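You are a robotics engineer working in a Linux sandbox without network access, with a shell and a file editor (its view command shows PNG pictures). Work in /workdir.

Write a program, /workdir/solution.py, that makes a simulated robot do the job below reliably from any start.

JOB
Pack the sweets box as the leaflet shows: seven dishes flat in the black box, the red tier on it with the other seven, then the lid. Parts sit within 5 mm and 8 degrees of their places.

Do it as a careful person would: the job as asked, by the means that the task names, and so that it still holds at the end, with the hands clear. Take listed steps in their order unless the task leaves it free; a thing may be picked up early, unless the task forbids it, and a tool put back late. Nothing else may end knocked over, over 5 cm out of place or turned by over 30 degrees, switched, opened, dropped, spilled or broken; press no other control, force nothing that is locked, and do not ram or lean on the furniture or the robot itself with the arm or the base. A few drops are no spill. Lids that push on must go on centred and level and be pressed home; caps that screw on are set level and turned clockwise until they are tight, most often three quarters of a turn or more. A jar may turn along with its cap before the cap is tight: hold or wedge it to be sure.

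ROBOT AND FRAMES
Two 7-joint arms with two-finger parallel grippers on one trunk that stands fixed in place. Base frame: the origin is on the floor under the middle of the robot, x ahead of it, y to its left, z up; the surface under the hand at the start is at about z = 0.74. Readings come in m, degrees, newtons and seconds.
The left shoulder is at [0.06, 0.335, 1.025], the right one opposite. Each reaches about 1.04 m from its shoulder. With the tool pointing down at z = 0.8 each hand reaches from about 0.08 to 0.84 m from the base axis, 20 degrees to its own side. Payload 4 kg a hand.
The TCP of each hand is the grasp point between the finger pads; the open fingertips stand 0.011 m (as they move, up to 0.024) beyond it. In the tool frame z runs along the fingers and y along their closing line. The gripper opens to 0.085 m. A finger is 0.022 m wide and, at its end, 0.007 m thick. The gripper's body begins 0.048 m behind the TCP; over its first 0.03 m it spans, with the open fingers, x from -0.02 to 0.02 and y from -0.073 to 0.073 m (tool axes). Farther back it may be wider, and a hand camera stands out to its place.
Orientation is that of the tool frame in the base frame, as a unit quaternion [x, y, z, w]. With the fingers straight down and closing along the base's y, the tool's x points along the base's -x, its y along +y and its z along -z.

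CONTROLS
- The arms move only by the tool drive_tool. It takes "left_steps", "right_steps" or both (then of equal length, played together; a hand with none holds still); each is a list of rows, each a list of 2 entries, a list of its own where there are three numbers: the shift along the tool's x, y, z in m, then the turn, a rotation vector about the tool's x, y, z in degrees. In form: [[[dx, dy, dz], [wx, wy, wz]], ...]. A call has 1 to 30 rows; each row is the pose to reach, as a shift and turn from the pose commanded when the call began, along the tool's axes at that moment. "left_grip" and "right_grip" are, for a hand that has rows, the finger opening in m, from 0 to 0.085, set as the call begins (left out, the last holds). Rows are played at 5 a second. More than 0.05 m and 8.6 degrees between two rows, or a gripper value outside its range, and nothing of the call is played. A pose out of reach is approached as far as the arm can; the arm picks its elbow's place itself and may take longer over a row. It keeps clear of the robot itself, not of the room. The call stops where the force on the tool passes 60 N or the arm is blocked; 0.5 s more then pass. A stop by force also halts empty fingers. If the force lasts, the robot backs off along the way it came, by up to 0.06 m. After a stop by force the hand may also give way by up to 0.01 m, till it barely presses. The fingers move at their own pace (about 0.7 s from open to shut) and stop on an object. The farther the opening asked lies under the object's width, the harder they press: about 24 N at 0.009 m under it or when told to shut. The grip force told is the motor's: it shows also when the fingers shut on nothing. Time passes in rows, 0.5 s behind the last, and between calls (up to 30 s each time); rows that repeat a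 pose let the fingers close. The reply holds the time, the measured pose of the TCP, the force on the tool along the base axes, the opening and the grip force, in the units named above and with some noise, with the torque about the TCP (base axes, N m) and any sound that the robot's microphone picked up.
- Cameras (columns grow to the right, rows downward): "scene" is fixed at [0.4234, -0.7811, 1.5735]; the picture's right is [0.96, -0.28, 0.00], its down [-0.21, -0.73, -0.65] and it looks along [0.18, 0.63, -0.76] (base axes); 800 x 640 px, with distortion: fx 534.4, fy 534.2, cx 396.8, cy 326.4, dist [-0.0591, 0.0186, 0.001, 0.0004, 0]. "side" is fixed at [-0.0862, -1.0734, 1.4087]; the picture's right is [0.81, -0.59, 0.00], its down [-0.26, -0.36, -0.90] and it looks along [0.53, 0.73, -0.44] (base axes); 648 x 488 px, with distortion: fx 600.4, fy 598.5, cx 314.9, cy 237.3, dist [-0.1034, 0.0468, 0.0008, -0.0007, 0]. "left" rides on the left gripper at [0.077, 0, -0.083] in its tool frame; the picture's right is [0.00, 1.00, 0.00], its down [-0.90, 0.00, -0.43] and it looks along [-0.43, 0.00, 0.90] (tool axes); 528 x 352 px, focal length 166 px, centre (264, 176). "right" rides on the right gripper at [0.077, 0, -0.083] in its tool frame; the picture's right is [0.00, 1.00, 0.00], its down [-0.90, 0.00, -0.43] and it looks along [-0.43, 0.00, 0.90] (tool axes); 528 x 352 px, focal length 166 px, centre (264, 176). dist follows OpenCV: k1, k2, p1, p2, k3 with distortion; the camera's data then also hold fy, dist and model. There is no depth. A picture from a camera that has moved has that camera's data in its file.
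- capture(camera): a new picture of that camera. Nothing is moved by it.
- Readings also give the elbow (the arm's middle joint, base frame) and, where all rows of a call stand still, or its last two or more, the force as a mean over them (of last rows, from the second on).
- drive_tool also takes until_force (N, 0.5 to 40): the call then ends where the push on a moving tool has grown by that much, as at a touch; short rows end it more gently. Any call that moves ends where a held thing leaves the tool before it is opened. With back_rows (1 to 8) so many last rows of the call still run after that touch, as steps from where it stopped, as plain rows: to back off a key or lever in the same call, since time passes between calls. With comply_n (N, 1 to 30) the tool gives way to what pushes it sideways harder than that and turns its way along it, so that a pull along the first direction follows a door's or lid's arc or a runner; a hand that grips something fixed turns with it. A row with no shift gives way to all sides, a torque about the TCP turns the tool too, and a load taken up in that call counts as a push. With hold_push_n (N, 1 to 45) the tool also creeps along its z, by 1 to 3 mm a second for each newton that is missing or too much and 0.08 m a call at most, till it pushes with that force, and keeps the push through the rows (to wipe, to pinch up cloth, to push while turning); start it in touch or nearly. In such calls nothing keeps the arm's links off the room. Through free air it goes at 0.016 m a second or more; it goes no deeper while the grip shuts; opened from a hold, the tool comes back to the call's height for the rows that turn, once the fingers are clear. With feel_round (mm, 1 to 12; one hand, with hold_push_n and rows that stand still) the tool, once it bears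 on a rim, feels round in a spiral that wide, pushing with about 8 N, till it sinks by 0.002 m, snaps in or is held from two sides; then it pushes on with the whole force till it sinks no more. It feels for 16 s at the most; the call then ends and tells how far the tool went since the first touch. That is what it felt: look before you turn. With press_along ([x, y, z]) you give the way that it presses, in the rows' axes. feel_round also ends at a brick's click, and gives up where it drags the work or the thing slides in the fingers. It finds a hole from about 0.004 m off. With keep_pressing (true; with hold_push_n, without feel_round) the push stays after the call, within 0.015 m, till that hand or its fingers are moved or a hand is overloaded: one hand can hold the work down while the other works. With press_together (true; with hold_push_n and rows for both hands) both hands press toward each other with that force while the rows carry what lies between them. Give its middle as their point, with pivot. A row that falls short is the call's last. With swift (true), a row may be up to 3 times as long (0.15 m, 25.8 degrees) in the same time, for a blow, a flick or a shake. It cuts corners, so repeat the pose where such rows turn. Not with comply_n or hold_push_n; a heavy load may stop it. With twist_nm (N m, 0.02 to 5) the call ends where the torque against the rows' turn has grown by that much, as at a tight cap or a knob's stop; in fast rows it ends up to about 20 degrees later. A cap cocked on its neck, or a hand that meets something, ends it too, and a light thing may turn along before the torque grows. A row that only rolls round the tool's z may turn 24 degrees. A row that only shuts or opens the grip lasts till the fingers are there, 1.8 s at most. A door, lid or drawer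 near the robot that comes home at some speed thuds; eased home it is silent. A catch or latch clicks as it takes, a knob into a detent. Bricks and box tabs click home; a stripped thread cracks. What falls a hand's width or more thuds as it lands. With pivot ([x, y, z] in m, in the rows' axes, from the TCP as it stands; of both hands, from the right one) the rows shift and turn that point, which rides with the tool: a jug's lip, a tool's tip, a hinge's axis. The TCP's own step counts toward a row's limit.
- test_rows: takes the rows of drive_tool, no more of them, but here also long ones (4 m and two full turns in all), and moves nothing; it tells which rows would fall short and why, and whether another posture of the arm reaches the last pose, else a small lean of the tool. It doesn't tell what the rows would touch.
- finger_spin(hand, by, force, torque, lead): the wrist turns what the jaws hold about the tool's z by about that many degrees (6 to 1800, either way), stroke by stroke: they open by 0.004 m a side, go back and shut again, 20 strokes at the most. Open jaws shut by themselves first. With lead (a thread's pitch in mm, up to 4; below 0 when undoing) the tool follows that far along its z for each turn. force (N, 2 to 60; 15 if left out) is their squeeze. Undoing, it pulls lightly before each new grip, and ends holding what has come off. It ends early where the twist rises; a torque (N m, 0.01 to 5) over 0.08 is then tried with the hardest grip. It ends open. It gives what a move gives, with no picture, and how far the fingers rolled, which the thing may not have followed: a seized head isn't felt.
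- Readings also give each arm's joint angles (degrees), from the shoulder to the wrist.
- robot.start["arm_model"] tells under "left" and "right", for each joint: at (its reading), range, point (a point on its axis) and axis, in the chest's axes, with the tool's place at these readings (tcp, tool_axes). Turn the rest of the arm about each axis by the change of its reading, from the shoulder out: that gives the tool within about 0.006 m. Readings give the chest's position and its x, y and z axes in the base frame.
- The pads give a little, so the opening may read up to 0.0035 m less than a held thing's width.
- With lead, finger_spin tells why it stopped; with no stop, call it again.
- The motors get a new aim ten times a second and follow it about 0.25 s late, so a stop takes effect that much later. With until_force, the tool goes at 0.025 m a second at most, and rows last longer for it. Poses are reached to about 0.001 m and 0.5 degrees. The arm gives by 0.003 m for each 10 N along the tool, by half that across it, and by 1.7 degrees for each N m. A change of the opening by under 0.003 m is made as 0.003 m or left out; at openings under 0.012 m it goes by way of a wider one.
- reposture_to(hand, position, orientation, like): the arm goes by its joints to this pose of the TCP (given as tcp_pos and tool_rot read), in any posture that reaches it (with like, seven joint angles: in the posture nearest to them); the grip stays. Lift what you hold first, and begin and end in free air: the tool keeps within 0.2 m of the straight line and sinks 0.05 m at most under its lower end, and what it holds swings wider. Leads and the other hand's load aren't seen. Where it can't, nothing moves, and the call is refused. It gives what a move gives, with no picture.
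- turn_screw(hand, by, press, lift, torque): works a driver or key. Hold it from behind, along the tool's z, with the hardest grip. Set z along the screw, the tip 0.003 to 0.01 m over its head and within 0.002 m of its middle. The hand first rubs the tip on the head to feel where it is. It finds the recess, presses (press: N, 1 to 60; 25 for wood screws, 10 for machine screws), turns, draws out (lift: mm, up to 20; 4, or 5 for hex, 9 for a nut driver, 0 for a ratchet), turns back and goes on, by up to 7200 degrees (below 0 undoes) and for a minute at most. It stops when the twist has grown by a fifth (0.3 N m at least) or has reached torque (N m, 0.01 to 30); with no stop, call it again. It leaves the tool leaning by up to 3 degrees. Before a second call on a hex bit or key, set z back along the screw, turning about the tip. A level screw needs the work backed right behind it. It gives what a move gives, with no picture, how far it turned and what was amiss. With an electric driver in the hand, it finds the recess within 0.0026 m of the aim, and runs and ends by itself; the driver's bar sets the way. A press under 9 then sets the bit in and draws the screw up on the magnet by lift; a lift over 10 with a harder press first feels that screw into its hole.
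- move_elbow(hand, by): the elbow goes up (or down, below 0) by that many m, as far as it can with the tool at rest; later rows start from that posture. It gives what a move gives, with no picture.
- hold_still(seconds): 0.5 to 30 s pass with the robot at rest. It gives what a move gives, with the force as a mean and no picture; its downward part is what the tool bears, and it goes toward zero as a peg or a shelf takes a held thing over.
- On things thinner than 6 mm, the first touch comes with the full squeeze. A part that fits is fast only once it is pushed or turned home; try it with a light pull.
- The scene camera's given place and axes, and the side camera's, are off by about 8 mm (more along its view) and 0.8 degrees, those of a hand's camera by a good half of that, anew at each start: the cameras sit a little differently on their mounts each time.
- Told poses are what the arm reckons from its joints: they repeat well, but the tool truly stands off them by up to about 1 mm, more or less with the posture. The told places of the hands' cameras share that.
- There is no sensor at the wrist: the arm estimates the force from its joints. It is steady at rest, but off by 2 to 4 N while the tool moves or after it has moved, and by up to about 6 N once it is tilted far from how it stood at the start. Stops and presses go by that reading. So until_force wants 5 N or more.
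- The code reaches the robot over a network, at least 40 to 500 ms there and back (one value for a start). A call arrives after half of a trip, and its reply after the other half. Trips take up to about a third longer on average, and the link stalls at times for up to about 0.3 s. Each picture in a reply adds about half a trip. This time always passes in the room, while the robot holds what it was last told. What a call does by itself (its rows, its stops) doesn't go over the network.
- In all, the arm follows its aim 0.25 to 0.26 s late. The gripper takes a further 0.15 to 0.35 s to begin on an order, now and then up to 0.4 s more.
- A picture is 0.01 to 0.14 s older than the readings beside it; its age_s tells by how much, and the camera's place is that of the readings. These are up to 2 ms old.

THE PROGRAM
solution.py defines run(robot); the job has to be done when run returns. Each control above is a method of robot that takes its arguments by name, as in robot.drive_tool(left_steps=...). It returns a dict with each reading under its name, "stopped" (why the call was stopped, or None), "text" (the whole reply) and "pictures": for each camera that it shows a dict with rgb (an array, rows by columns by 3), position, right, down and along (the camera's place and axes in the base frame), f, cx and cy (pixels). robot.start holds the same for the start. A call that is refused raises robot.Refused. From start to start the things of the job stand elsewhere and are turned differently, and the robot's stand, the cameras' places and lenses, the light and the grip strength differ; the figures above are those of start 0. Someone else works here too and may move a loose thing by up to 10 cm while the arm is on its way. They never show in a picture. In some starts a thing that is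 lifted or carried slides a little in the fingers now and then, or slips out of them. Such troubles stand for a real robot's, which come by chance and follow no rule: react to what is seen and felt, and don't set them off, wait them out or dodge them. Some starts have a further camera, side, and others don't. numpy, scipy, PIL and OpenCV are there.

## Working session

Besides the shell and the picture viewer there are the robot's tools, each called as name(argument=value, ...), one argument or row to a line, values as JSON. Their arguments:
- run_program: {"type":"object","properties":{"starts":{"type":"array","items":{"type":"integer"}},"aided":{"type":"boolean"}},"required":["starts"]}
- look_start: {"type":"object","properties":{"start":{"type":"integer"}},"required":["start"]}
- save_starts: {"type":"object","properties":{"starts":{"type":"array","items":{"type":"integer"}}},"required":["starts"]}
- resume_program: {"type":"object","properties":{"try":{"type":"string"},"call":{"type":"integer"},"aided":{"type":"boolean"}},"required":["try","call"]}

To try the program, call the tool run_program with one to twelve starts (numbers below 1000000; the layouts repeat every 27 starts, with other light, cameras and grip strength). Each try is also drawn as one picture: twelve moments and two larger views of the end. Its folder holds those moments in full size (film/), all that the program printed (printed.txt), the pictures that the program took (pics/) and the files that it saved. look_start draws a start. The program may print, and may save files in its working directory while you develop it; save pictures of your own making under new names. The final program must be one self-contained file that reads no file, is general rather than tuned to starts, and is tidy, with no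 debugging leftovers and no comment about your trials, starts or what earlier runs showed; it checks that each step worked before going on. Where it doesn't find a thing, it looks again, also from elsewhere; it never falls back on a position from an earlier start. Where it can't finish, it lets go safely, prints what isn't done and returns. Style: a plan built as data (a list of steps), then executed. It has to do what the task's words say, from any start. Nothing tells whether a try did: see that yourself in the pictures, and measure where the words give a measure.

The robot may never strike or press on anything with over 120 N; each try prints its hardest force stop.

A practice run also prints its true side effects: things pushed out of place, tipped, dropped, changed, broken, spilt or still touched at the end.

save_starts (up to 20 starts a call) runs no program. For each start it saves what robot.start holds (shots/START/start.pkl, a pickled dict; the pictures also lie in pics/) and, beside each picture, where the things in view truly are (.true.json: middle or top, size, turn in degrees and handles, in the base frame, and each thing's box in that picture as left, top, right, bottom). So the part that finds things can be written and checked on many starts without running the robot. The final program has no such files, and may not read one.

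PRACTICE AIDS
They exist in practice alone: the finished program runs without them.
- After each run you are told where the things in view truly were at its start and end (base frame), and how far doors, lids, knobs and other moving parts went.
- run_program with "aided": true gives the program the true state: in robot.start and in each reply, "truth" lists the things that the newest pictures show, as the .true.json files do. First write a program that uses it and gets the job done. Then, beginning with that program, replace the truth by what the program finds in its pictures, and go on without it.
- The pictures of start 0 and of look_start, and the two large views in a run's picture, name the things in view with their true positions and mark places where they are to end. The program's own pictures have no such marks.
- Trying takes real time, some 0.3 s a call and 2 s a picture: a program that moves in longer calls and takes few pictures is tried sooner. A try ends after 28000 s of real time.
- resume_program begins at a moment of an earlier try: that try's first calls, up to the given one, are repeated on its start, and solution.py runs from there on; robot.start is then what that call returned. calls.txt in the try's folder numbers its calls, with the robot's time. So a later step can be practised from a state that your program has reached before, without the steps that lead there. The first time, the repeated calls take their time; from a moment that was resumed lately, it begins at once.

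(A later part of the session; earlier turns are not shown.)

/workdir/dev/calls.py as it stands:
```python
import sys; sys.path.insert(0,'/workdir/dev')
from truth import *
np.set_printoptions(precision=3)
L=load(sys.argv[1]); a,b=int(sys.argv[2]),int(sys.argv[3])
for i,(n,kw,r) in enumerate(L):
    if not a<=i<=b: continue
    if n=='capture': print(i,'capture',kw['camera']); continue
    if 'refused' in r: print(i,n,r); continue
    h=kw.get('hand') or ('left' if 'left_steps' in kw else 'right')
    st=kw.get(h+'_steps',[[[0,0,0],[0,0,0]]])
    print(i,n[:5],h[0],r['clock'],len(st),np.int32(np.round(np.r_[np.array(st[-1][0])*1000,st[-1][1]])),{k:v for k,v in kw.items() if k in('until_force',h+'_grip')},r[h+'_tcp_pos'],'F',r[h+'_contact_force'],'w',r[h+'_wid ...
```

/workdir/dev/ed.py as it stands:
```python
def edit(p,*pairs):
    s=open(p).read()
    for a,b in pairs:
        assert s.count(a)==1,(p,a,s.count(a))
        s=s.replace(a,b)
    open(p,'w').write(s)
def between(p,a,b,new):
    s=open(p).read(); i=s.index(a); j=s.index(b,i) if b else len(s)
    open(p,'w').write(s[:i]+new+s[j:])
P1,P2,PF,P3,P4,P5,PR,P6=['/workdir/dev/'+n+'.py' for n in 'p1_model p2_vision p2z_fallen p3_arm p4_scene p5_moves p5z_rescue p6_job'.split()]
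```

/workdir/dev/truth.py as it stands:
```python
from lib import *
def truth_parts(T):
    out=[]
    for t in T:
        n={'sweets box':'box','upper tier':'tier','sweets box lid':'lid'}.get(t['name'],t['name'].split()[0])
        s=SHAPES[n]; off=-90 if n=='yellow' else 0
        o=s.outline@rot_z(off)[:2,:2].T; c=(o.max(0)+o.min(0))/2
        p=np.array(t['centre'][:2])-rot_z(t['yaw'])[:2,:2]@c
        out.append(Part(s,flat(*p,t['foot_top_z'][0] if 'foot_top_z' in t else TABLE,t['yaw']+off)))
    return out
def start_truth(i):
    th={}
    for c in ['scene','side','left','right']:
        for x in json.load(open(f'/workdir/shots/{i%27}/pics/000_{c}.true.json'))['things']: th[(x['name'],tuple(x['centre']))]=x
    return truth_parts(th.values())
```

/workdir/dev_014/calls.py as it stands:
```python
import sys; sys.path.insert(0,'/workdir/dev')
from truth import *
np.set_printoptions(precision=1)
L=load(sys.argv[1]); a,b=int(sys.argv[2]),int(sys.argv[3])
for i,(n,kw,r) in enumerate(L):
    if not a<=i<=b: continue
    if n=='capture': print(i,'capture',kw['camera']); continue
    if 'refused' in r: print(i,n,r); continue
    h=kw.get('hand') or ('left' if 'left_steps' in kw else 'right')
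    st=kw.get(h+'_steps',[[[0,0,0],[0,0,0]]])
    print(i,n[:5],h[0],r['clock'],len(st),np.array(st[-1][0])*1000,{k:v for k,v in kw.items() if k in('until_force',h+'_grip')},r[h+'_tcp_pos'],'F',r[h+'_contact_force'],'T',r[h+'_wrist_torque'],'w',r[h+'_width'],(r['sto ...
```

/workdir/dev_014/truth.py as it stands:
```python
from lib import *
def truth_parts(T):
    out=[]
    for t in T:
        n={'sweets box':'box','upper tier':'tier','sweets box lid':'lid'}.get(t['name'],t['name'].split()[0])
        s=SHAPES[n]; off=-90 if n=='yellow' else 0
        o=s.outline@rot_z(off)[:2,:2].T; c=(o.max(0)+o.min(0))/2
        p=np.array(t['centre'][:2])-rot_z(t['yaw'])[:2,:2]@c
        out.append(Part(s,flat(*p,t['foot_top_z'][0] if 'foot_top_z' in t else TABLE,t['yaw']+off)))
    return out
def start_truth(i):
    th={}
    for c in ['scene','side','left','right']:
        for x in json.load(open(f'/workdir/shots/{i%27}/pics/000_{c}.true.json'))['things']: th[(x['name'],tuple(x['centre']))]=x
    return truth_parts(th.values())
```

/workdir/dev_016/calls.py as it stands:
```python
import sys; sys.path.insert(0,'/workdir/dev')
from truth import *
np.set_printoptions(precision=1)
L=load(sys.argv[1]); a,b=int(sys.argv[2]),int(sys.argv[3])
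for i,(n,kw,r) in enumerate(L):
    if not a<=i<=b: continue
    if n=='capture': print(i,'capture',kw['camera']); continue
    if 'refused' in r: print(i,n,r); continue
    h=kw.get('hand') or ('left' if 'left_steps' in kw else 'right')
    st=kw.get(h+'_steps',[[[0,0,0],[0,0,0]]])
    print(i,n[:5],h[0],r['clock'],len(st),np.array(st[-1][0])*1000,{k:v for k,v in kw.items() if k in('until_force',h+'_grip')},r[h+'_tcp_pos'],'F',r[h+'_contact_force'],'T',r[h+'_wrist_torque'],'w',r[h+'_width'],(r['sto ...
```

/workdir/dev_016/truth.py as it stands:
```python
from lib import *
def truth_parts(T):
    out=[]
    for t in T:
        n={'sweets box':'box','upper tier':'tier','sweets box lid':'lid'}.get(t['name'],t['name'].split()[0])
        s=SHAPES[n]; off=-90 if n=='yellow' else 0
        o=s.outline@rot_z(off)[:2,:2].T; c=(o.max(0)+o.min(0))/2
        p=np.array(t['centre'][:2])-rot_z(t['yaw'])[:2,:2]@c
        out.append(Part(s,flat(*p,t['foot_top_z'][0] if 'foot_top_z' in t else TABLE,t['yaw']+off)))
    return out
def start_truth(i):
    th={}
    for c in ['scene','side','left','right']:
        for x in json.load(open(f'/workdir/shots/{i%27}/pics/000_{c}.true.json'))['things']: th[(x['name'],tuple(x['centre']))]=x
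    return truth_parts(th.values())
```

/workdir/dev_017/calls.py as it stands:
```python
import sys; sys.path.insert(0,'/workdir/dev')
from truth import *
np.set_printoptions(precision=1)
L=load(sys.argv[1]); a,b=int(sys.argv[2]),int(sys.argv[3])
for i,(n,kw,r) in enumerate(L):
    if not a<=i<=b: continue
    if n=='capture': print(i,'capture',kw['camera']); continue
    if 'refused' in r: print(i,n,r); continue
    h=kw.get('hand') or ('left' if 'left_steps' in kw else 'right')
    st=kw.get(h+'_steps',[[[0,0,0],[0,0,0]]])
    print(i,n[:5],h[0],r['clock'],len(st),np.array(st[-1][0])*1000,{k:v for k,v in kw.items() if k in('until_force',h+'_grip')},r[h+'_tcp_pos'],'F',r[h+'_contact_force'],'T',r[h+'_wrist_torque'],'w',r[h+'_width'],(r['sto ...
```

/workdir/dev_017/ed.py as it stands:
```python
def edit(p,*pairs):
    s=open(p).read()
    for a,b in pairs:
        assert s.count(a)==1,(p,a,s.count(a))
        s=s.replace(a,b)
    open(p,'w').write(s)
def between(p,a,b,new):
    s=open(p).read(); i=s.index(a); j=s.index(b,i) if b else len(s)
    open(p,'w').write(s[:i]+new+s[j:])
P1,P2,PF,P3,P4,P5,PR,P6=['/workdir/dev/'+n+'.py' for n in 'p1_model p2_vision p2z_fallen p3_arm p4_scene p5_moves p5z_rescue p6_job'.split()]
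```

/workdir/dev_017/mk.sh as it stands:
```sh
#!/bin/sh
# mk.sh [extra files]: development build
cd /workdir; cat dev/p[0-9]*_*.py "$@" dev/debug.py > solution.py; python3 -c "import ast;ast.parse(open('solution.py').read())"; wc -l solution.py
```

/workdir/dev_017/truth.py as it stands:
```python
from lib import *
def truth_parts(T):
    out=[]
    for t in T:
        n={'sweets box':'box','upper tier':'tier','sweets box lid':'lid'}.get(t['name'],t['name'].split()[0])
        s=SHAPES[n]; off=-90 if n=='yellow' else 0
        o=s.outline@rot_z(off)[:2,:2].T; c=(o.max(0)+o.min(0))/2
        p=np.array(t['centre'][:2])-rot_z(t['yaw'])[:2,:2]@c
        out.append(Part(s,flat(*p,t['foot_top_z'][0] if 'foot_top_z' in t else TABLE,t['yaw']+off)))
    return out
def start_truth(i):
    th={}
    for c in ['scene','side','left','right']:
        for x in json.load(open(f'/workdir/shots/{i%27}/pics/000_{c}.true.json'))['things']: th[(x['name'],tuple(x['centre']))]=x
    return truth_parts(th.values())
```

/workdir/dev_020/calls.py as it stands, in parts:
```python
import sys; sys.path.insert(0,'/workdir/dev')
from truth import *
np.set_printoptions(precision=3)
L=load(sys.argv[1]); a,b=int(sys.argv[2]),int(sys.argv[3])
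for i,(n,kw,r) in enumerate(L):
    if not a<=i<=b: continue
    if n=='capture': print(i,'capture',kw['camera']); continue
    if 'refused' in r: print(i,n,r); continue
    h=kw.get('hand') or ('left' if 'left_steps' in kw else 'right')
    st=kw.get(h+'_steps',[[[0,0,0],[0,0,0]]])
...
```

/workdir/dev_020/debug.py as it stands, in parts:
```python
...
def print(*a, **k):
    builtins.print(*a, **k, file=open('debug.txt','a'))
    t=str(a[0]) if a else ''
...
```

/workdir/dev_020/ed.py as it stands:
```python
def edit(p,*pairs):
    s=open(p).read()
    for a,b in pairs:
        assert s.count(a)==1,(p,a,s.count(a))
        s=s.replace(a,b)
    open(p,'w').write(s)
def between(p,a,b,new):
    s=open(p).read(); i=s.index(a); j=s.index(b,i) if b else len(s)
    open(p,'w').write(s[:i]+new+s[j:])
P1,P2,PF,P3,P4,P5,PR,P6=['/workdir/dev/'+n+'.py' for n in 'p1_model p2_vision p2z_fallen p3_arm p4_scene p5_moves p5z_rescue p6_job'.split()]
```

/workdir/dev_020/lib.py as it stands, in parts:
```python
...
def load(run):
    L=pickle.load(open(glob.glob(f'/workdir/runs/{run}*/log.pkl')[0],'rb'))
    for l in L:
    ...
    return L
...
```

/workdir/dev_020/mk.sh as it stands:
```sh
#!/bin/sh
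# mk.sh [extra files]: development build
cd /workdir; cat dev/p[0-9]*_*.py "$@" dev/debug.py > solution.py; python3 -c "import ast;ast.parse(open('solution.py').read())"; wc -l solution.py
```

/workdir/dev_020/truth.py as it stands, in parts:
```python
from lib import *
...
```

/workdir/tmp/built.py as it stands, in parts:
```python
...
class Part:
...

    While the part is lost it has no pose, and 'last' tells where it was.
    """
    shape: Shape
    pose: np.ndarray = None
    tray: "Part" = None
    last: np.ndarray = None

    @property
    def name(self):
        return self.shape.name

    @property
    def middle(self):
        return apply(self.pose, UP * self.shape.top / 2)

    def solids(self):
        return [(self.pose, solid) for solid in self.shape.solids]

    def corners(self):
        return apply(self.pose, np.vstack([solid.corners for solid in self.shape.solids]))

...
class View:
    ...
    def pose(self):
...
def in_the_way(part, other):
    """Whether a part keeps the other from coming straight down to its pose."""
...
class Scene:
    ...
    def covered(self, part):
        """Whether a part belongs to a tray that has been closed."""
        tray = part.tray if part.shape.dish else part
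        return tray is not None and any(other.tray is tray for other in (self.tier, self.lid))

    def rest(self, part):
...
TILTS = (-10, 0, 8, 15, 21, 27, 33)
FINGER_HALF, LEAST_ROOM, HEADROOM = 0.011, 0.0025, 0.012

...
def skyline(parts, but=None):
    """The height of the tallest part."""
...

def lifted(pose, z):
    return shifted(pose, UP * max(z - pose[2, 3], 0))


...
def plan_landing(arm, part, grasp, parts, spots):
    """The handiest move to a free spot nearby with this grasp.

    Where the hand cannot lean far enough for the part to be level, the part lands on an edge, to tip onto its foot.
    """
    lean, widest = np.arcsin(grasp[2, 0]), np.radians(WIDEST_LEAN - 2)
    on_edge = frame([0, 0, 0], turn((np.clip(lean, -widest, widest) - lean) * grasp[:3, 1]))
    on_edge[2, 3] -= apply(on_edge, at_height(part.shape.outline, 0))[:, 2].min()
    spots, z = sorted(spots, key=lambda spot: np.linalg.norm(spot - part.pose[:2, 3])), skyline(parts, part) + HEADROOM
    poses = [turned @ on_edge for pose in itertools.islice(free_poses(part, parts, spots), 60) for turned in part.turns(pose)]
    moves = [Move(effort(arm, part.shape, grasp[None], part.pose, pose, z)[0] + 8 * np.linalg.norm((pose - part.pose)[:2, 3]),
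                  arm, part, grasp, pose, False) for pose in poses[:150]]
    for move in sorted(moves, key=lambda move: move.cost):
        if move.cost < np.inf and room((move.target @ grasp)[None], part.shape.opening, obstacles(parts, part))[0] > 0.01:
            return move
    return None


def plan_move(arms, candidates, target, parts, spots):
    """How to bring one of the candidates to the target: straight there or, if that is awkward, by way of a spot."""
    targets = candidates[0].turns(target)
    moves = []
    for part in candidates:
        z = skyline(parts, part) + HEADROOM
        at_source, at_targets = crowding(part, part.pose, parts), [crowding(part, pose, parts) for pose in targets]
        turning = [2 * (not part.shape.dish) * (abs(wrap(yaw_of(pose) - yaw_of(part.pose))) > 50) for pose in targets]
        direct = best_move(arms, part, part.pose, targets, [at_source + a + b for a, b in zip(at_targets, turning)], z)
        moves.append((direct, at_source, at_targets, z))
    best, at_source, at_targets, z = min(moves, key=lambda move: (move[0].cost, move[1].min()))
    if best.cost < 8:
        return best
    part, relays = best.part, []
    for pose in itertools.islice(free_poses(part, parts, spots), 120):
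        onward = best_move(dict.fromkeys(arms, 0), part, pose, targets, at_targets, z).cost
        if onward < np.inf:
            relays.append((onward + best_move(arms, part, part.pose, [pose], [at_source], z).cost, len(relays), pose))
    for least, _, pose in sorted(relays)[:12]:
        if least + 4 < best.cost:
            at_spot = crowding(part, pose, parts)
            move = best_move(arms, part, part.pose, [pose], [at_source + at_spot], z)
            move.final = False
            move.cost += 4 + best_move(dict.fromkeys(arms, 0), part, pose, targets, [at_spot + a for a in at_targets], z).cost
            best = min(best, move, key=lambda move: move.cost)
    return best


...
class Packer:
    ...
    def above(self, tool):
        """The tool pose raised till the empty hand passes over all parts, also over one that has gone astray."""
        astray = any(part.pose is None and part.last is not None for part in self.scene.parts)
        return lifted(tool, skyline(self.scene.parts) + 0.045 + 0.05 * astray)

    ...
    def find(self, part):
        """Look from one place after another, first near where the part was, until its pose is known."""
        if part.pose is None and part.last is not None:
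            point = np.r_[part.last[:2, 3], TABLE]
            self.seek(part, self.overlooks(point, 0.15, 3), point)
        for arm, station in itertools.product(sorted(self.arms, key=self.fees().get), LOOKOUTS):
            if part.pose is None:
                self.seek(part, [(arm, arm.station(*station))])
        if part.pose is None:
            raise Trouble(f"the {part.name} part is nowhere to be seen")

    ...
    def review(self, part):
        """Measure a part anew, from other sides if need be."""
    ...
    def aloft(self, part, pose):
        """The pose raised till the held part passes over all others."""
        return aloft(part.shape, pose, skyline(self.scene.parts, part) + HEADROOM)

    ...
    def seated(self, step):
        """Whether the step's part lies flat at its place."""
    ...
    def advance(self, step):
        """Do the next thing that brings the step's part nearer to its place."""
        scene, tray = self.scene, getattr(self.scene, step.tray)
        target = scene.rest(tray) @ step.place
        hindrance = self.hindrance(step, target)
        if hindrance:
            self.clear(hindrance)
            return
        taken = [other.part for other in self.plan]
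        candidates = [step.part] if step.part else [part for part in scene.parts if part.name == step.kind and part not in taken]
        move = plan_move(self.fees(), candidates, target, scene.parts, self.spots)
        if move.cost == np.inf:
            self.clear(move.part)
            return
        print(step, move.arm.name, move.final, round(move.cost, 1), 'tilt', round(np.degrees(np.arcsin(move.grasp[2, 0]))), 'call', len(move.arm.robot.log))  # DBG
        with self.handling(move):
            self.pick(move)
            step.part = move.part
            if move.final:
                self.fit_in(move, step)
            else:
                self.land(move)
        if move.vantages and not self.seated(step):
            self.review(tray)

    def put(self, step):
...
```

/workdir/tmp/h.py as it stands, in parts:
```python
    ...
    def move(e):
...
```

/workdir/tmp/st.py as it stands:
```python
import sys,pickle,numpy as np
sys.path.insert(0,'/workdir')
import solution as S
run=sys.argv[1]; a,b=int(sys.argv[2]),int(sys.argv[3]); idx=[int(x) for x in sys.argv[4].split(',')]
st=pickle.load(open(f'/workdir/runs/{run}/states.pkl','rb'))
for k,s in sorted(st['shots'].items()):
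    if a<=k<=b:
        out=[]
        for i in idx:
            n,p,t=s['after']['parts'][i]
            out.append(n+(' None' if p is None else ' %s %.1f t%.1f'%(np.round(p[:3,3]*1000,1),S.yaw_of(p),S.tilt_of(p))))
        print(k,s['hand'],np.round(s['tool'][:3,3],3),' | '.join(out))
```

```bash
cd /workdir && export OMP_NUM_THREADS=1; cut -c1-150 runs/022_start3/debug.txt; python3 dev/calls.py 022_start3 66 104 | cut -c1-150; echo; cut -c1-150 runs/022_start13/debug.txt | tail -22; python3 tmp/st.py 022_start13 85 105 0,1
```

```text
put on the tier left True 0.1 tilt 0 call 33
   pick off [-0.9 0.0 1.0 0.1 -0.1 0.1]
INJECTED slip, tilt 0 call 42
move the tier part: the left arm was stopped (the thing left the tool)
      gauge 0.49 158 [-2.2 -0.6 -4.5 -1.2 2.8 0.1] 0.55 125 [-0.6 -3.8 1.5 -4.6 1.3 0.1]
   target off [-0.8 -0.8 -5.0 4.6 -1.3 -0.1] None
      gauge 0.52 109 [1.3 -0.1 2.1 0.4 -1.3 -0.1] 0.58 130 [-0.8 0.6 -1.1 0.8 0.4 -0.0]
   target off [0.4 0.2 0.8 -0.8 -0.4 0.0] None
put on the tier left True 0.1 tilt 0 call 55
   pick off [52.4 -38.5 0.0 0.1 0.0 -4.5]
move the tier part: it has been moved
put on the tier left True 0.9 tilt 8 call 60
   pick off [-0.5 0.2 -0.3 -0.1 -0.1 -0.0]
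      gauge 0.82 149 [-0.3 -0.0 -0.5 -0.1 0.3 -0.1] 0.83 157 [-0.9 -0.5 -1.9 -0.3 1.0 -0.2]
   target off [0.5 -0.1 0.0 0.1 -0.3 -0.0] 0.88 177 [0.17 0.19 0.08]
INJECTED slip, tilt 0 call 71
move the tier part: the left arm was stopped (the thing left the tool)
      gauge 0.49 139 [-1.2 2.5 2.6 1.2 -1.1 0.3] 0.81 189 [-1.5 -2.7 -15.4 -2.0 2.7 -0.5]
   target off [-1.4 -0.3 10.7 2.0 -2.7 0.5] None
      gauge 0.71 233 [-3.2 -5.2 -9.2 -4.6 3.4 -0.6] 0.79 234 [-1.2 -3.0 -13.7 -2.2 2.4 -0.1]
   target off [-2.3 -0.3 8.9 2.2 -2.4 0.1] None
      gauge 0.81 242 [-2.7 -6.6 -10.0 -5.3 3.2 -0.8] 0.82 243 [-2.4 -6.2 -10.7 -5.0 3.1 -0.7]
   target off [-1.2 -2.1 0.4 5.3 -3.2 0.8] None
      gauge 0.78 250 [-2.4 -6.2 -8.9 -4.6 3.2 -0.9] 0.78 251 [-2.4 -6.2 -8.9 -4.6 3.2 -0.9]
   target off [-1.2 -1.5 -0.1 4.6 -3.2 0.9] None
set the tier part aside: it cannot be lined up with its place
set the tier part aside: the left arm fell short
put on the tier: the box part is nowhere to be seen
Not done: put on the tier; put on the lid
cpu 60 calls 135 pictures 48
66 drive l 189.1 15 [  4 268   1   0   0  -4] {} [0.4879, 0.1888, 0.878] F [0.8, 0.1, -3.1] w 0.006  
67 capture left
68 drive l 190.8 3 [46 11  6  0  0  0] {} [0.4882, 0.1405, 0.8784] F [0.2, 0.6, -4.1] w 0.006  
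69 drive l 191.9 1 [0 0 0 0 0 0] {'left_grip': 0.020999999999999998} [0.4882, 0.1406, 0.8786] F [0.1, -0.5, -0.5] w 0.0208  
70 drive l 193.3 1 [0 0 0 0 0 0] {'left_grip': 0} [0.4874, 0.1403, 0.8784] F [-2.4, -1.1, 0.8] w 0.006  
71 drive l 194.6 3 [0 0 0 0 0 0] {} [0.488, 0.1404, 0.8784] F [-1.1, -0.8, -0.4] w 0.006  
72 drive l 198.1 15 [ -13 -260    0    6    0  -45] {} [0.7372, 0.2153, 0.8791] F [-4.5, -3.4, 1.5] w 0.006  
73 capture left
74 drive l 199.9 3 [  1   1 -10   3   1   0] {} [0.7368, 0.2148, 0.8887] F [-0.3, -0.1, -3.6] w 0.0065  
75 capture left
76 drive l 201.8 3 [ 0  1 -9  3  1  0] {} [0.7338, 0.2137, 0.898] F [-0.4, -0.8, -2.7] w 0.0068  
77 capture left
78 drive l 204.6 4 [ 0  2 -1  6  0  0] {} [0.733, 0.2115, 0.8966] F [-0.3, -1.9, -1.5] w 0.0068  
79 capture left
80 drive l 207.9 6 [  3  -5   0 -18  -3  -1] {} [0.7384, 0.2149, 0.8997] F [1.4, -1.7, -2.1] w 0.006  
81 drive l 209.1 3 [-4 -1 21  5  0  1] {} [0.7374, 0.2128, 0.8879] F [-5.1, -2.1, 10.4] w 0.006  
82 drive l 210.3 22 [-12   1  85   0   0   0] {'until_force': 7} [0.7369, 0.2142, 0.8873] F [-0.4, -1.3, -3.5] w 0.006 stopped in row 3 (left hand): t
83 drive l 211.5 1 [0 0 0 0 0 0] {'left_grip': 0.014} [0.7376, 0.215, 0.8872] F [-1.3, -2.0, -0.5] w 0.014  
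84 drive l 212.7 3 [  2   0 -12   0   0   0] {} [0.7374, 0.214, 0.8987] F [-0.7, -0.8, -2.9] w 0.014  
85 drive l 214.7 7 [ 13  -1 -90   0   0   0] {} [0.7373, 0.2145, 0.99] F [0.1, -0.6, -1.0] w 0.014  
86 repos l 218.4 1 [0 0 0 0 0 0] {} [0.3201, 0.5198, 1.0501] F [0.8, 0.7, -0.5] w 0.014  
87 drive l 222.2 16 [-37 409 151   0   0  67] {} [0.536, 0.17, 0.8991] F [-0.2, -0.8, 1.1] w 0.014  
88 capture left
89 drive l 226.7 18 [ 45  45   0   0   0 -90] {} [0.5527, 0.11, 0.8993] F [0.4, 0.1, 0.0] w 0.014  
90 capture left
91 drive l 231.2 18 [ 45 -45   0   0   0  90] {'left_grip': 0.02} [0.5361, 0.1712, 0.8989] F [0.7, -2.4, -1.2] w 0.02  
92 capture left
93 drive l 236.1 18 [ 45  45   0   0   0 -90] {'left_grip': 0.02} [0.552, 0.109, 0.8997] F [0.4, 0.1, -0.9] w 0.02  
94 capture left
95 drive l 243.2 30 [ 84   0   0   0   0 168] {'left_grip': 0.02} [0.5943, 0.1826, 0.899] F [0.7, -1.1, -0.3] w 0.02  
96 drive l 244.6 4 [-6 -1  0  0  0 12] {'left_grip': 0.02} [0.5973, 0.1879, 0.8989] F [-0.2, -2.0, 0.1] w 0.02  
97 capture left
98 drive l 251.8 30 [-206  314  -69    6   -3 -173] {'left_grip': 0.02} [0.4286, 0.5236, 0.9678] F [0.4, -1.4, -1.0] w 0.02  
99 drive l 254.0 8 [ 29 -58  -8   0   1 -29] {'left_grip': 0.02} [0.4, 0.5808, 0.9801] F [0.6, -1.9, -1.0] w 0.02  
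100 capture left
101 drive l 257.0 9 [ 48 195   4  -4  10  25] {'left_grip': 0.02} [0.6001, 0.5993, 0.9797] F [-1.7, -1.2, -0.1] w 0.02  
102 capture left
103 drive l 260.6 12 [-77 243 -21 -19  12  48] {'left_grip': 0.02} [0.7603, 0.3997, 0.9797] F [-1.1, -1.8, -1.2] w 0.02  
104 capture left

move the tier part: the left arm was stopped (the thing left the tool)
      gauge 0.85 114 [-3.1 -0.4 -5.2 -0.7 3.1 -0.3] 0.78 130 [-2.0 -0.4 -5.8 -0.7 3.0 -0.3]
   target off [-0.3 -0.8 0.4 0.7 -3.1 0.3] None
      gauge 0.82 123 [0.0 0.0 -0.4 -0.1 0.0 0.0] 0.83 119 [0.7 -0.5 -3.4 -0.1 -0.5 0.1]
   target off [-0.1 -0.1 0.3 0.1 -0.0 -0.0] None
put on the tier left True 0.1 tilt 0 call 56
   pick off [-0.6 -0.3 0.3 -0.0 -0.2 0.0]
INJECTED slip, tilt 0 call 65
move the tier part: the left arm was stopped (the thing left the tool)
      gauge 0.85 136 [-4.2 -0.4 -6.6 -0.5 3.9 -0.4] 0.89 119 [-2.1 -0.7 -9.7 -0.2 2.0 -0.1]
   target off [-0.2 -0.7 0.6 0.5 -3.9 0.4] None
      gauge 0.81 137 [0.3 0.3 -0.5 0.1 0.1 -0.0] 0.83 120 [1.8 0.1 -2.5 0.3 -1.2 0.2]
   target off [-0.4 -0.2 0.4 -0.1 -0.1 0.0] None
put on the tier left True 0.1 tilt 0 call 78
   pick off [-0.4 -0.1 0.7 -0.1 -0.1 -0.1]
      gauge 0.85 121 [-0.3 0.5 -0.9 0.2 0.6 0.1] 0.86 120 [-0.6 0.6 -0.6 0.2 0.9 0.0]
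   target off [-1.0 -0.4 -0.1 -0.2 -0.6 -0.1] 0.94 111 [0.34 0.21 0.13]
INJECTED slip, tilt 0 call 89
move the tier part: the left arm was stopped (the thing left the tool)
put on the tier: the box part is nowhere to be seen
Not done: put on the tier; put on the lid
cpu 55 calls 139 pictures 47
85 left [0.528 0.056 0.878] box [530.2  65.1 740. ] -84.4 t0.0 | tier [615.2  65.6 814.8] 5.6 t0.8
92 left [0.491 0.088 0.898] box [530.2  65.1 740. ] -84.4 t0.0 | tier None
94 left [0.508 0.026 0.899] box None | tier None
96 left [0.491 0.088 0.899] box None | tier None
98 left [0.508 0.026 0.898] box None | tier None
101 left [0.553 0.104 0.899] box None | tier None
104 left [0.4  0.58 0.98] box None | tier None
```

View /workdir/runs/022_start3/film.png

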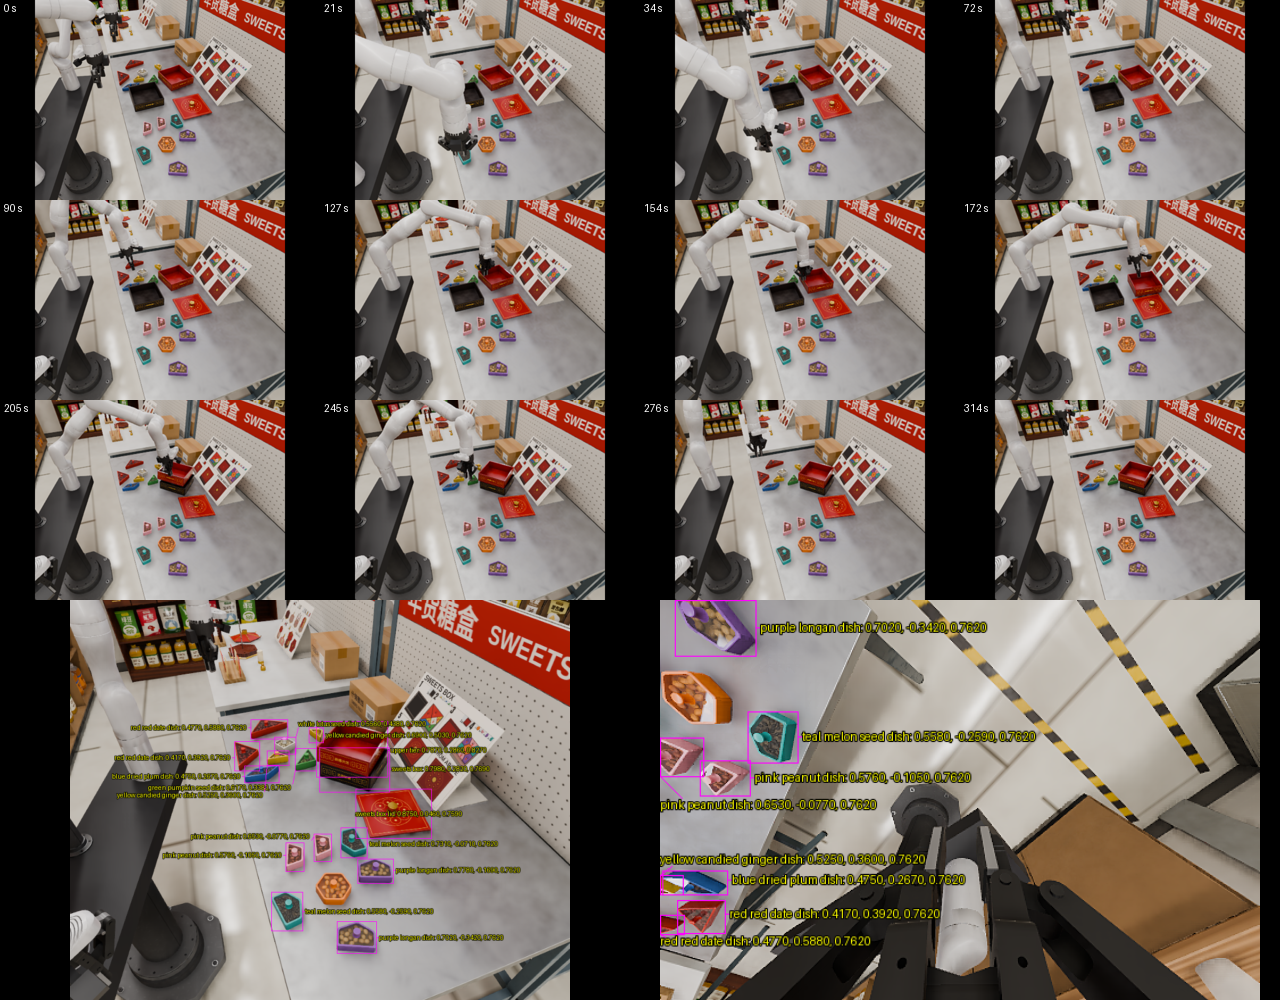

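```bash
cd /workdir && export OMP_NUM_THREADS=1; cat tmp/slips.py; python3 tmp/slips.py $(ls runs | grep -E '^0(1[4-9]|2[0-2])') 2>&1 | cut -c1-170 | tail -40
```

```text
import sys; sys.path.insert(0,'/workdir/dev')
from truth import *
np.set_printoptions(precision=3)
for run in sys.argv[1:]:
    try: L=load(run)
    except Exception as e: print(run,'no log'); continue
    grips=0; tg=None
    for i,(n,kw,r) in enumerate(L):
        if n!='drive_tool' or 'refused' in r: continue
        h='left' if 'left_steps' in kw else 'right'
        if kw.get(h+'_grip')==0: grips+=1; tg=r['clock']; zg=r[h+'_tcp_pos']; ig=i
        if r['stopped'] and 'left the tool' in r['stopped']:
            print(run,'call',i,'grip#',grips,'calls since',i-ig,'t since grip %.1f'%(r['clock']-tg),'clock',r['clock'],'moved',np.round((np.array(r[h+'_tcp_pos'])-zg)*1000),r['stopped'][:18],'of',len(kw[h+'_steps']), [l for l in r['text'].split('\n') if 'sound' in l])
    T=[r.get('truth') for n,kw,r in L if r.get('truth')]
    odd={}
    for t in T:
        for x in t:
            if x.get('tilt',0)>8 and 'dish' in x['name']: odd[x['name']]=x
    for x in odd.values(): print('    ',x)
     {'name': 'blue dried plum dish', 'centre': [0.487, -0.069, 0.803], 'size': [0.12, 0.041, 0.044], 'yaw': 14.0, 'tilt': 44, 'foot_top_z': [0.744, 0.862]}
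     {'name': 'yellow candied ginger dish', 'centre': [0.613, 0.099, 0.876], 'size': [0.078, 0.039, 0.044], 'yaw': 174.0, 'tilt': 50, 'foot_top_z': [0.835, 0.918]}
     {'name': 'white lotus seed dish', 'centre': [0.543, 0.038, 0.769], 'size': [0.079, 0.079, 0.044], 'yaw': 105.0, 'tilt': 90, 'foot_top_z': [0.714, 0.825]}
     {'name': 'purple longan dish', 'centre': [0.85, -0.396, 0.763], 'size': [0.06, 0.084, 0.044], 'yaw': -74.0, 'tilt': 141, 'foot_top_z': [0.727, 0.799]}
     {'name': 'teal melon seed dish', 'centre': [0.749, -0.412, 0.761], 'size': [0.06, 0.084, 0.044], 'yaw': -43.0, 'tilt': 143, 'foot_top_z': [0.717, 0.805]}
018_start2 call 134 grip# 8 calls since 1 t since grip 2.1 clock 333.2 moved [-0.  0. 76.] stopped in row 9 ( of 9 []
018_start6 call 178 grip# 11 calls since 1 t since grip 1.8 clock 480.7 moved [ 1.  0. 43.] stopped in row 5 ( of 14 []
     {'name': 'blue dried plum dish', 'centre': [0.506, 0.21, 0.766], 'size': [0.12, 0.041, 0.044], 'yaw': -46.0, 'tilt': 12, 'foot_top_z': [0.738, 0.793]}
     {'name': 'pink peanut dish', 'centre': [0.677, -0.208, 0.766], 'size': [0.081, 0.044, 0.044], 'yaw': 5.0, 'tilt': 11, 'foot_top_z': [0.739, 0.792]}
     {'name': 'green pumpkin seed dish', 'centre': [0.661, 0.179, 0.879], 'size': [0.081, 0.081, 0.044], 'yaw': 11.0, 'tilt': 38, 'foot_top_z': [0.83, 0.928]}
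     {'name': 'blue dried plum dish', 'centre': [0.542, -0.033, 0.773], 'size': [0.12, 0.041, 0.044], 'yaw': 121.0, 'tilt': 24, 'foot_top_z': [0.745, 0.802]}
     {'name': 'yellow candied ginger dish', 'centre': [0.947, 0.45, 0.755], 'size': [0.078, 0.039, 0.044], 'yaw': 63.0, 'tilt': 90, 'foot_top_z': [0.714, 0.797]}
     {'name': 'green pumpkin seed dish', 'centre': [0.642, 0.085, 0.87], 'size': [0.081, 0.081, 0.044], 'yaw': 1.0, 'tilt': 27, 'foot_top_z': [0.83, 0.909]}
     {'name': 'yellow candied ginger dish', 'centre': [0.516, 0.144, 0.768], 'size': [0.078, 0.039, 0.044], 'yaw': -124.0, 'tilt': 24, 'foot_top_z': [0.739, 0.796]}
     {'name': 'pink peanut dish', 'centre': [0.595, -0.148, 0.91], 'size': [0.081, 0.044, 0.044], 'yaw': 171.0, 'tilt': 44, 'foot_top_z': [0.873, 0.946]}
     {'name': 'green pumpkin seed dish', 'centre': [0.561, -0.049, 0.856], 'size': [0.081, 0.081, 0.044], 'yaw': 6.0, 'tilt': 45, 'foot_top_z': [0.803, 0.91]}
     {'name': 'blue dried plum dish', 'centre': [0.534, 0.082, 0.852], 'size': [0.12, 0.041, 0.044], 'yaw': -8.0, 'tilt': 48, 'foot_top_z': [0.807, 0.898]}
     {'name': 'yellow candied ginger dish', 'centre': [0.733, 0.425, 0.759], 'size': [0.078, 0.039, 0.044], 'yaw': -117.0, 'tilt': 90, 'foot_top_z': [0.74, 0.779]}
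     {'name': 'green pumpkin seed dish', 'centre': [0.684, 0.081, 0.775], 'size': [0.081, 0.081, 0.044], 'yaw': 72.0, 'tilt': 19, 'foot_top_z': [0.739, 0.811]}
     {'name': 'blue dried plum dish', 'centre': [0.517, 0.124, 0.851], 'size': [0.12, 0.041, 0.044], 'yaw': -3.0, 'tilt': 49, 'foot_top_z': [0.795, 0.907]}
     {'name': 'yellow candied ginger dish', 'centre': [0.886, 0.32, 0.759], 'size': [0.078, 0.039, 0.044], 'yaw': 52.0, 'tilt': 90, 'foot_top_z': [0.74, 0.779]}
     {'name': 'green pumpkin seed dish', 'centre': [0.65, 0.152, 0.838], 'size': [0.081, 0.081, 0.044], 'yaw': 16.0, 'tilt': 49, 'foot_top_z': [0.781, 0.895]}
     {'name': 'blue dried plum dish', 'centre': [0.496, 0.128, 0.767], 'size': [0.12, 0.041, 0.044], 'yaw': -30.0, 'tilt': 19, 'foot_top_z': [0.739, 0.794]}
     {'name': 'yellow candied ginger dish', 'centre': [0.743, 0.317, 0.767], 'size': [0.078, 0.039, 0.044], 'yaw': -136.0, 'tilt': 32, 'foot_top_z': [0.73, 0.804]}
     {'name': 'white lotus seed dish', 'centre': [0.625, 0.208, 0.852], 'size': [0.079, 0.079, 0.044], 'yaw': 9.0, 'tilt': 44, 'foot_top_z': [0.799, 0.905]}
     {'name': 'purple longan dish', 'centre': [0.727, -0.28, 0.761], 'size': [0.06, 0.084, 0.044], 'yaw': -11.0, 'tilt': 143, 'foot_top_z': [0.716, 0.807]}
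     {'name': 'teal melon seed dish', 'centre': [0.657, -0.131, 0.77], 'size': [0.06, 0.084, 0.044], 'yaw': 92.0, 'tilt': 90, 'foot_top_z': [0.74, 0.8]}
     {'name': 'pink peanut dish', 'centre': [0.461, -0.054, 0.766], 'size': [0.081, 0.044, 0.044], 'yaw': -90.0, 'tilt': 12, 'foot_top_z': [0.739, 0.792]}
     {'name': 'green pumpkin seed dish', 'centre': [0.636, 0.219, 0.759], 'size': [0.081, 0.081, 0.044], 'yaw': 14.0, 'tilt': 26, 'foot_top_z': [0.714, 0.804]}
     {'name': 'blue dried plum dish', 'centre': [0.512, 0.027, 0.853], 'size': [0.12, 0.041, 0.044], 'yaw': -16.0, 'tilt': 43, 'foot_top_z': [0.823, 0.884]}
     {'name': 'yellow candied ginger dish', 'centre': [0.776, 0.209, 0.759], 'size': [0.078, 0.039, 0.044], 'yaw': -23.0, 'tilt': 90, 'foot_top_z': [0.74, 0.779]}
021_start15 call 255 grip# 16 calls since 1 t since grip 2.1 clock 628.3 moved [ 0. -1. 68.] stopped in row 7 ( of 14 []
021_start15 call 273 grip# 17 calls since 2 t since grip 5.8 clock 677.4 moved [-37. 133. 128.] stopped in row 8 ( of 12 []
021_start16 call 138 grip# 6 calls since 2 t since grip 4.7 clock 359.7 moved [-50. -88.  77.] stopped in row 6 ( of 16 []
021_start17 call 51 grip# 2 calls since 1 t since grip 1.7 clock 157.2 moved [-0. -0. 62.] stopped in row 7 ( of 9 []
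021_start17 call 81 grip# 4 calls since 1 t since grip 1.9 clock 222.9 moved [-1.  1. 71.] stopped in row 8 ( of 9 []
021_start17 call 255 grip# 16 calls since 2 t since grip 5.3 clock 604.6 moved [-10.  98. 129.] stopped in row 7 ( of 26 []
021_start17 call 275 grip# 17 calls since 2 t since grip 5.1 clock 652.7 moved [-15.  82. 129.] stopped in row 6 ( of 17 []
021_start17 call 319 grip# 19 calls since 1 t since grip 1.5 clock 771.4 moved [ 0. -0. 44.] stopped in row 5 ( of 14 []
022_start4 call 185 grip# 10 calls since 1 t since grip 2.0 clock 502.0 moved [-1. -0. 74.] stopped in row 8 ( of 14 []
```

```bash
cd /workdir && export OMP_NUM_THREADS=1; sed -i '/^    T=\[r.get/,$d' tmp/slips.py; for x in "018_start2 133 137" "022_start4 184 188" "021_start16 137 141" "021_start15 272 276"; do python3 dev/calls.py $x | cut -c1-135; echo; done; python3 - <<'EOF'
import sys; sys.path.insert(0,'/workdir/dev')
from truth import *
L=load('018_start2'); print(L[134][2]['text']); print(L[135][2]['text'])
EOF
```

```text
133 drive l 331.1 1 [0 0 0 0 0 0] {'left_grip': 0} [0.7461, 0.1953, 0.8027] F [-2.7, 1.3, 1.8] w 0.006  
134 drive l 333.2 9 [  0   0 -76   0   0   0] {} [0.7458, 0.1953, 0.879] F [-0.5, -0.1, -0.2] w 0.0 stopped in row 9 (left hand): the h
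135 drive l 334.7 1 [0 0 0 0 0 0] {'left_grip': 0.014} [0.7458, 0.1955, 0.8793] F [-0.1, -0.3, 0.8] w 0.014  
136 drive l 336.1 4 [  0   0 -20   0   0   0] {} [0.7457, 0.1949, 0.8991] F [-0.7, 1.9, 0.8] w 0.014  
137 drive l 340.6 19 [  2 -44   0  19  18 -91] {'left_grip': 0.02} [0.7897, 0.1909, 0.8985] F [-1.5, -0.6, -1.1] w 0.02  

184 drive r 500.0 1 [0 0 0 0 0 0] {'right_grip': 0} [0.7972, -0.1616, 0.781] F [-1.4, -0.3, 0.9] w 0.0295  
185 drive r 502.0 14 [  33    0 -125    0    0    0] {} [0.7966, -0.1618, 0.8554] F [-0.9, -0.2, 0.3] w 0.0 stopped in row 8 (right han
186 drive r 504.3 1 [0 0 0 0 0 0] {'right_grip': 0.0374} [0.7967, -0.1617, 0.8546] F [-1.8, -0.8, -0.1] w 0.0379  
187 drive r 506.6 8 [ 25   0 -93   0   0   0] {} [0.7964, -0.1614, 0.9503] F [-1.1, -1.0, -0.7] w 0.0379  
188 drive r 508.4 5 [-38 -10 -11  -4   9  12] {'right_grip': 0.02} [0.7553, -0.1604, 0.9512] F [-1.0, -1.7, -0.9] w 0.0199  

137 drive l 357.6 9 [  0   0 -77   0   0   0] {} [0.7135, 0.244, 0.8705] F [2.2, -2.3, -1.1] w 0.015  
138 drive l 359.7 16 [-54 281   0   0   0   3] {} [0.6633, 0.1563, 0.8703] F [-0.6, -0.2, 1.4] w 0.0 stopped in row 6 (left hand): the 
139 drive l 361.2 1 [0 0 0 0 0 0] {'left_grip': 0.0238} [0.6634, 0.156, 0.8704] F [-0.9, -0.7, 2.0] w 0.0241  
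140 drive l 362.7 4 [  0   0 -29   0   0   0] {} [0.6637, 0.1562, 0.8991] F [0.6, -0.2, 0.5] w 0.0241  
141 drive l 364.9 7 [-86 132  -1   0   0  10] {} [0.5368, 0.0614, 0.8983] F [1.3, -0.9, 1.1] w 0.0241  

272 drive r 675.1 14 [   0    0 -128    0    0    0] {} [0.5842, -0.2917, 0.9219] F [0.0, 0.6, -2.2] w 0.0148  
273 drive r 677.4 12 [   1 -197    0    0    0    4] {} [0.5477, -0.1585, 0.9217] F [0.2, 0.5, -2.0] w 0.0 stopped in row 8 (right hand
274 drive r 678.7 1 [0 0 0 0 0 0] {'right_grip': 0.0238} [0.5474, -0.1584, 0.9218] F [-0.3, 1.1, -1.4] w 0.0239  
275 drive r 680.1 4 [  0   0 -29   0   0   0] {} [0.5471, -0.1587, 0.951] F [0.4, 0.2, -1.8] w 0.0239  
276 drive r 681.8 5 [-45 -46   0   0   0 -17] {} [0.4932, -0.124, 0.9506] F [1.5, 1.0, -1.0] w 0.0239  

clock: 333.2
left_tcp_pos: [0.7458, 0.1953, 0.879]
left_tool_rot: [-0.69, 0.724, -0.003, 0.001]
left_contact_force: [-0.5, -0.1, -0.2]
left_wrist_torque: [-0.02, -0.03, -0.08]
left_width: 0.0
left_grip_force: 20.5
left_joint angles: [6.3, 67.2, -24.8, 25.7, 22.7, 88.9, 75.9]
left_elbow: [0.4449, 0.2928, 1.1901]
right_tcp_pos: [0.3199, -0.5197, 1.0496]
right_tool_rot: [0.952, -0.306, 0.001, 0.001]
right_contact_force: [-0.7, -2.4, -0.3]
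right_wrist_torque: [0.46, 0.11, -0.04]
right_width: 0.0204
right_grip_force: 0.0
right_joint angles: [-28.2, 2.4, 8.4, 103.5, -0.2, 74.0, 1.1]
right_elbow: [0.074, -0.3441, 1.4451]
left joints allow a turn about the tool's z of: [100.0, -260.0]
chest position: [0.0002, 0.0001, 1.0248]
chest axes: [[1.0, 0.0, 0.0], [0.0, 1.0, 0.0], [0.0, 0.0, 1.0]]
stopped in row 9 (left hand): the held thing left the tool; the commanded pose is now the measured one
clock: 334.7
left_tcp_pos: [0.7458, 0.1955, 0.8793]
left_tool_rot: [-0.69, 0.724, -0.003, 0.001]
left_contact_force: [-0.1, -0.3, 0.8]
left_mean force: [-0.16, -0.18, 0.73]
left_wrist_torque: [0.0, 0.01, -0.06]
left_width: 0.014
left_grip_force: 0.0
left_joint angles: [6.3, 67.2, -24.8, 25.6, 22.7, 89.0, 75.9]
left_elbow: [0.4449, 0.2928, 1.1901]
right_tcp_pos: [0.3199, -0.5198, 1.0496]
right_tool_rot: [0.952, -0.306, 0.001, 0.001]
right_contact_force: [-0.7, -2.4, -0.2]
right_mean force: [-0.69, -2.43, -0.26]
right_wrist_torque: [0.47, 0.09, -0.04]
right_width: 0.0204
right_grip_force: 0.1
right_joint angles: [-28.2, 2.4, 8.4, 103.5, -0.2, 74.0, 1.1]
right_elbow: [0.074, -0.3441, 1.4451]
left joints allow a turn about the tool's z of: [100.0, -260.0]
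chest position: [0.0002, 0.0001, 1.0248]
chest axes: [[1.0, 0.0, 0.0], [0.0, 1.0, 0.0], [0.0, 0.0, 1.0]]
```

```bash
cd /workdir && export OMP_NUM_THREADS=1; grep -n "HEADROOM\|skyline(" dev/p*.py | cut -c1-190; python3 - <<'EOF'
import sys; sys.path.insert(0,'/workdir/dev')
from ed import *
edit(P5,('FINGER_HALF, LEAST_ROOM, HEADROOM = 0.011, 0.0025, 0.012','FINGER_HALF, LEAST_ROOM = 0.011, 0.0025'),
('''def lifted(pose, z):''','''def carrying_height(parts, part):
    """The height at which a part passes over all others, even if it slides down in the fingers."""
    return skyline(parts, part) + (0.012 if part.shape.dish else 0.022)


def lifted(pose, z):'''),
('''part.pose[:2, 3])), skyline(parts, part) + HEADROOM''','''part.pose[:2, 3])), carrying_height(parts, part)'''),
('''        z = skyline(parts, part) + HEADROOM''','''        z = carrying_height(parts, part)'''))
edit(P6,('skyline(self.scene.parts, part) + HEADROOM','carrying_height(self.scene.parts, part)'),
('''        astray = any(part.pose is None and part.last is not None for part in self.scene.parts)
        return lifted(tool, skyline(self.scene.parts) + 0.045 + 0.05 * astray)''','''        parts = self.scene.parts
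        return lifted(tool, skyline(parts) + 0.045 + max(part.astray * (part.shape.top + 0.025) for part in parts))'''),
('''        if part.pose is None and part.last is not None:
            point =''','''        if part.astray:
            point ='''),
('''        if move.vantages and not self.seated(step):
            self.review(tray)
''','''        self.find(move.part)
        if move.vantages and not in_the_way(move.part, tray):
            self.review(tray)
'''))
edit(P1,('''    def solids(self):
        return [(self.pose''','''    @property
    def astray(self):
        return self.pose is None and self.last is not None

    def solids(self):
        return [(self.pose'''))
edit(P4,('''        """Whether a part belongs to a tray that has been closed."""
        tray = part.tray if part.shape.dish else part
        return tray is not None and any(other.tray is tray for other in (self.tier, self.lid))
''','''        """Whether a part belongs to a tray that has been closed, or on which a cover may have fallen."""
        tray = part.tray if part.shape.dish else part
        return tray is not None and any(cover.tray is tray or cover.astray for cover in (self.tier, self.lid))
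'''))
EOF
grep -n "covered(" dev/p*.py | cut -c1-170
```

```text
dev/p5_moves.py:6:FINGER_HALF, LEAST_ROOM, HEADROOM = 0.011, 0.0025, 0.012
dev/p5_moves.py:63:def skyline(parts, but=None):
dev/p5_moves.py:133:    spots, z = sorted(spots, key=lambda spot: np.linalg.norm(spot - part.pose[:2, 3])), skyline(parts, part) + HEADROOM
dev/p5_moves.py:148:        z = skyline(parts, part) + HEADROOM
dev/p6_job.py:57:        return lifted(tool, skyline(self.scene.parts) + 0.045 + 0.05 * astray)
dev/p6_job.py:207:        return aloft(part.shape, pose, skyline(self.scene.parts, part) + HEADROOM)
dev/p4_scene.py:138:    def covered(self, part):
dev/p4_scene.py:202:        others = [other for other in self.known(part) if not self.covered(other) and other.tray is not part]
dev/p4_scene.py:212:            if near and tilt_of(part.pose) < FALLEN and not self.covered(part):
dev/p4_scene.py:246:            if tray.pose is not None and not self.covered(tray):
```

```bash
cd /workdir && export OMP_NUM_THREADS=1; python3 - <<'EOF'
import sys; sys.path.insert(0,'/workdir/dev')
from ed import *
edit(P6,('''        parts = self.scene.parts
        return lifted(tool, skyline(parts) + 0.045 + max(part.astray * (part.shape.top + 0.025) for part in parts))''',
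'''        unseen = max(part.astray * (0.05 if part.shape.dish else 0.1) for part in self.scene.parts)
        return lifted(tool, skyline(self.scene.parts) + 0.045 + unseen)'''))
EOF
(python3 tmp/pl.py 0 > /tmp/pl0.txt) & python3 tmp/pl.py 1 > /tmp/pl1.txt; wait; cat /tmp/pl0.txt /tmp/pl1.txt | grep -oE '^[0-9]+:|\*?(tie|lid) [^ ]+|inf' | tr '\n' ' '; sh dev/mk.sh dev/x_cover.py
```

```text
0: tie L15/1.5 lid R27/3.5 2: tie L8/1.6 lid R27/2.2 4: tie L27/3.7 lid R15/1.2 6: tie L8/0.8 lid R27/2.7 8: tie L15/1.5 lid R21/2.3 10: tie R0/1.7 lid R8/0.3 12: tie R8/0.7 lid R15/0.8 14: tie L8/1.5 lid R27/2.5 16: tie L27/4.4 lid R15/0.9 18: tie R15/2.9 lid R15/0.7 20: tie L33/3.2 lid R21/2.5 22: tie L8/1.0 lid R21/1.2 24: tie L0/0.8 lid R21/1.9 26: tie L21/2.0 lid R27/2.9 1: tie L21/2.2 lid R21/3.2 3: tie L0/0.1 lid R33/4.4 5: tie L15/1.5 lid R21/1.8 7: tie L27/2.9 lid R21/1.6 9: tie L21/1.3 lid R27/2.8 11: tie L15/1.4 lid R27/3.6 13: tie L0/0.1 lid R27/2.2 15: tie L21/1.7 lid R21/1.9 17: tie L15/1.4 lid R21/1.7 19: tie L8/1.3 lid R21/1.5 21: tie L27/4.1 lid R21/1.8 23: tie L8/1.5 lid R21/1.9 25: tie L15/1.9 lid R33/5.5 2148 solution.py
```

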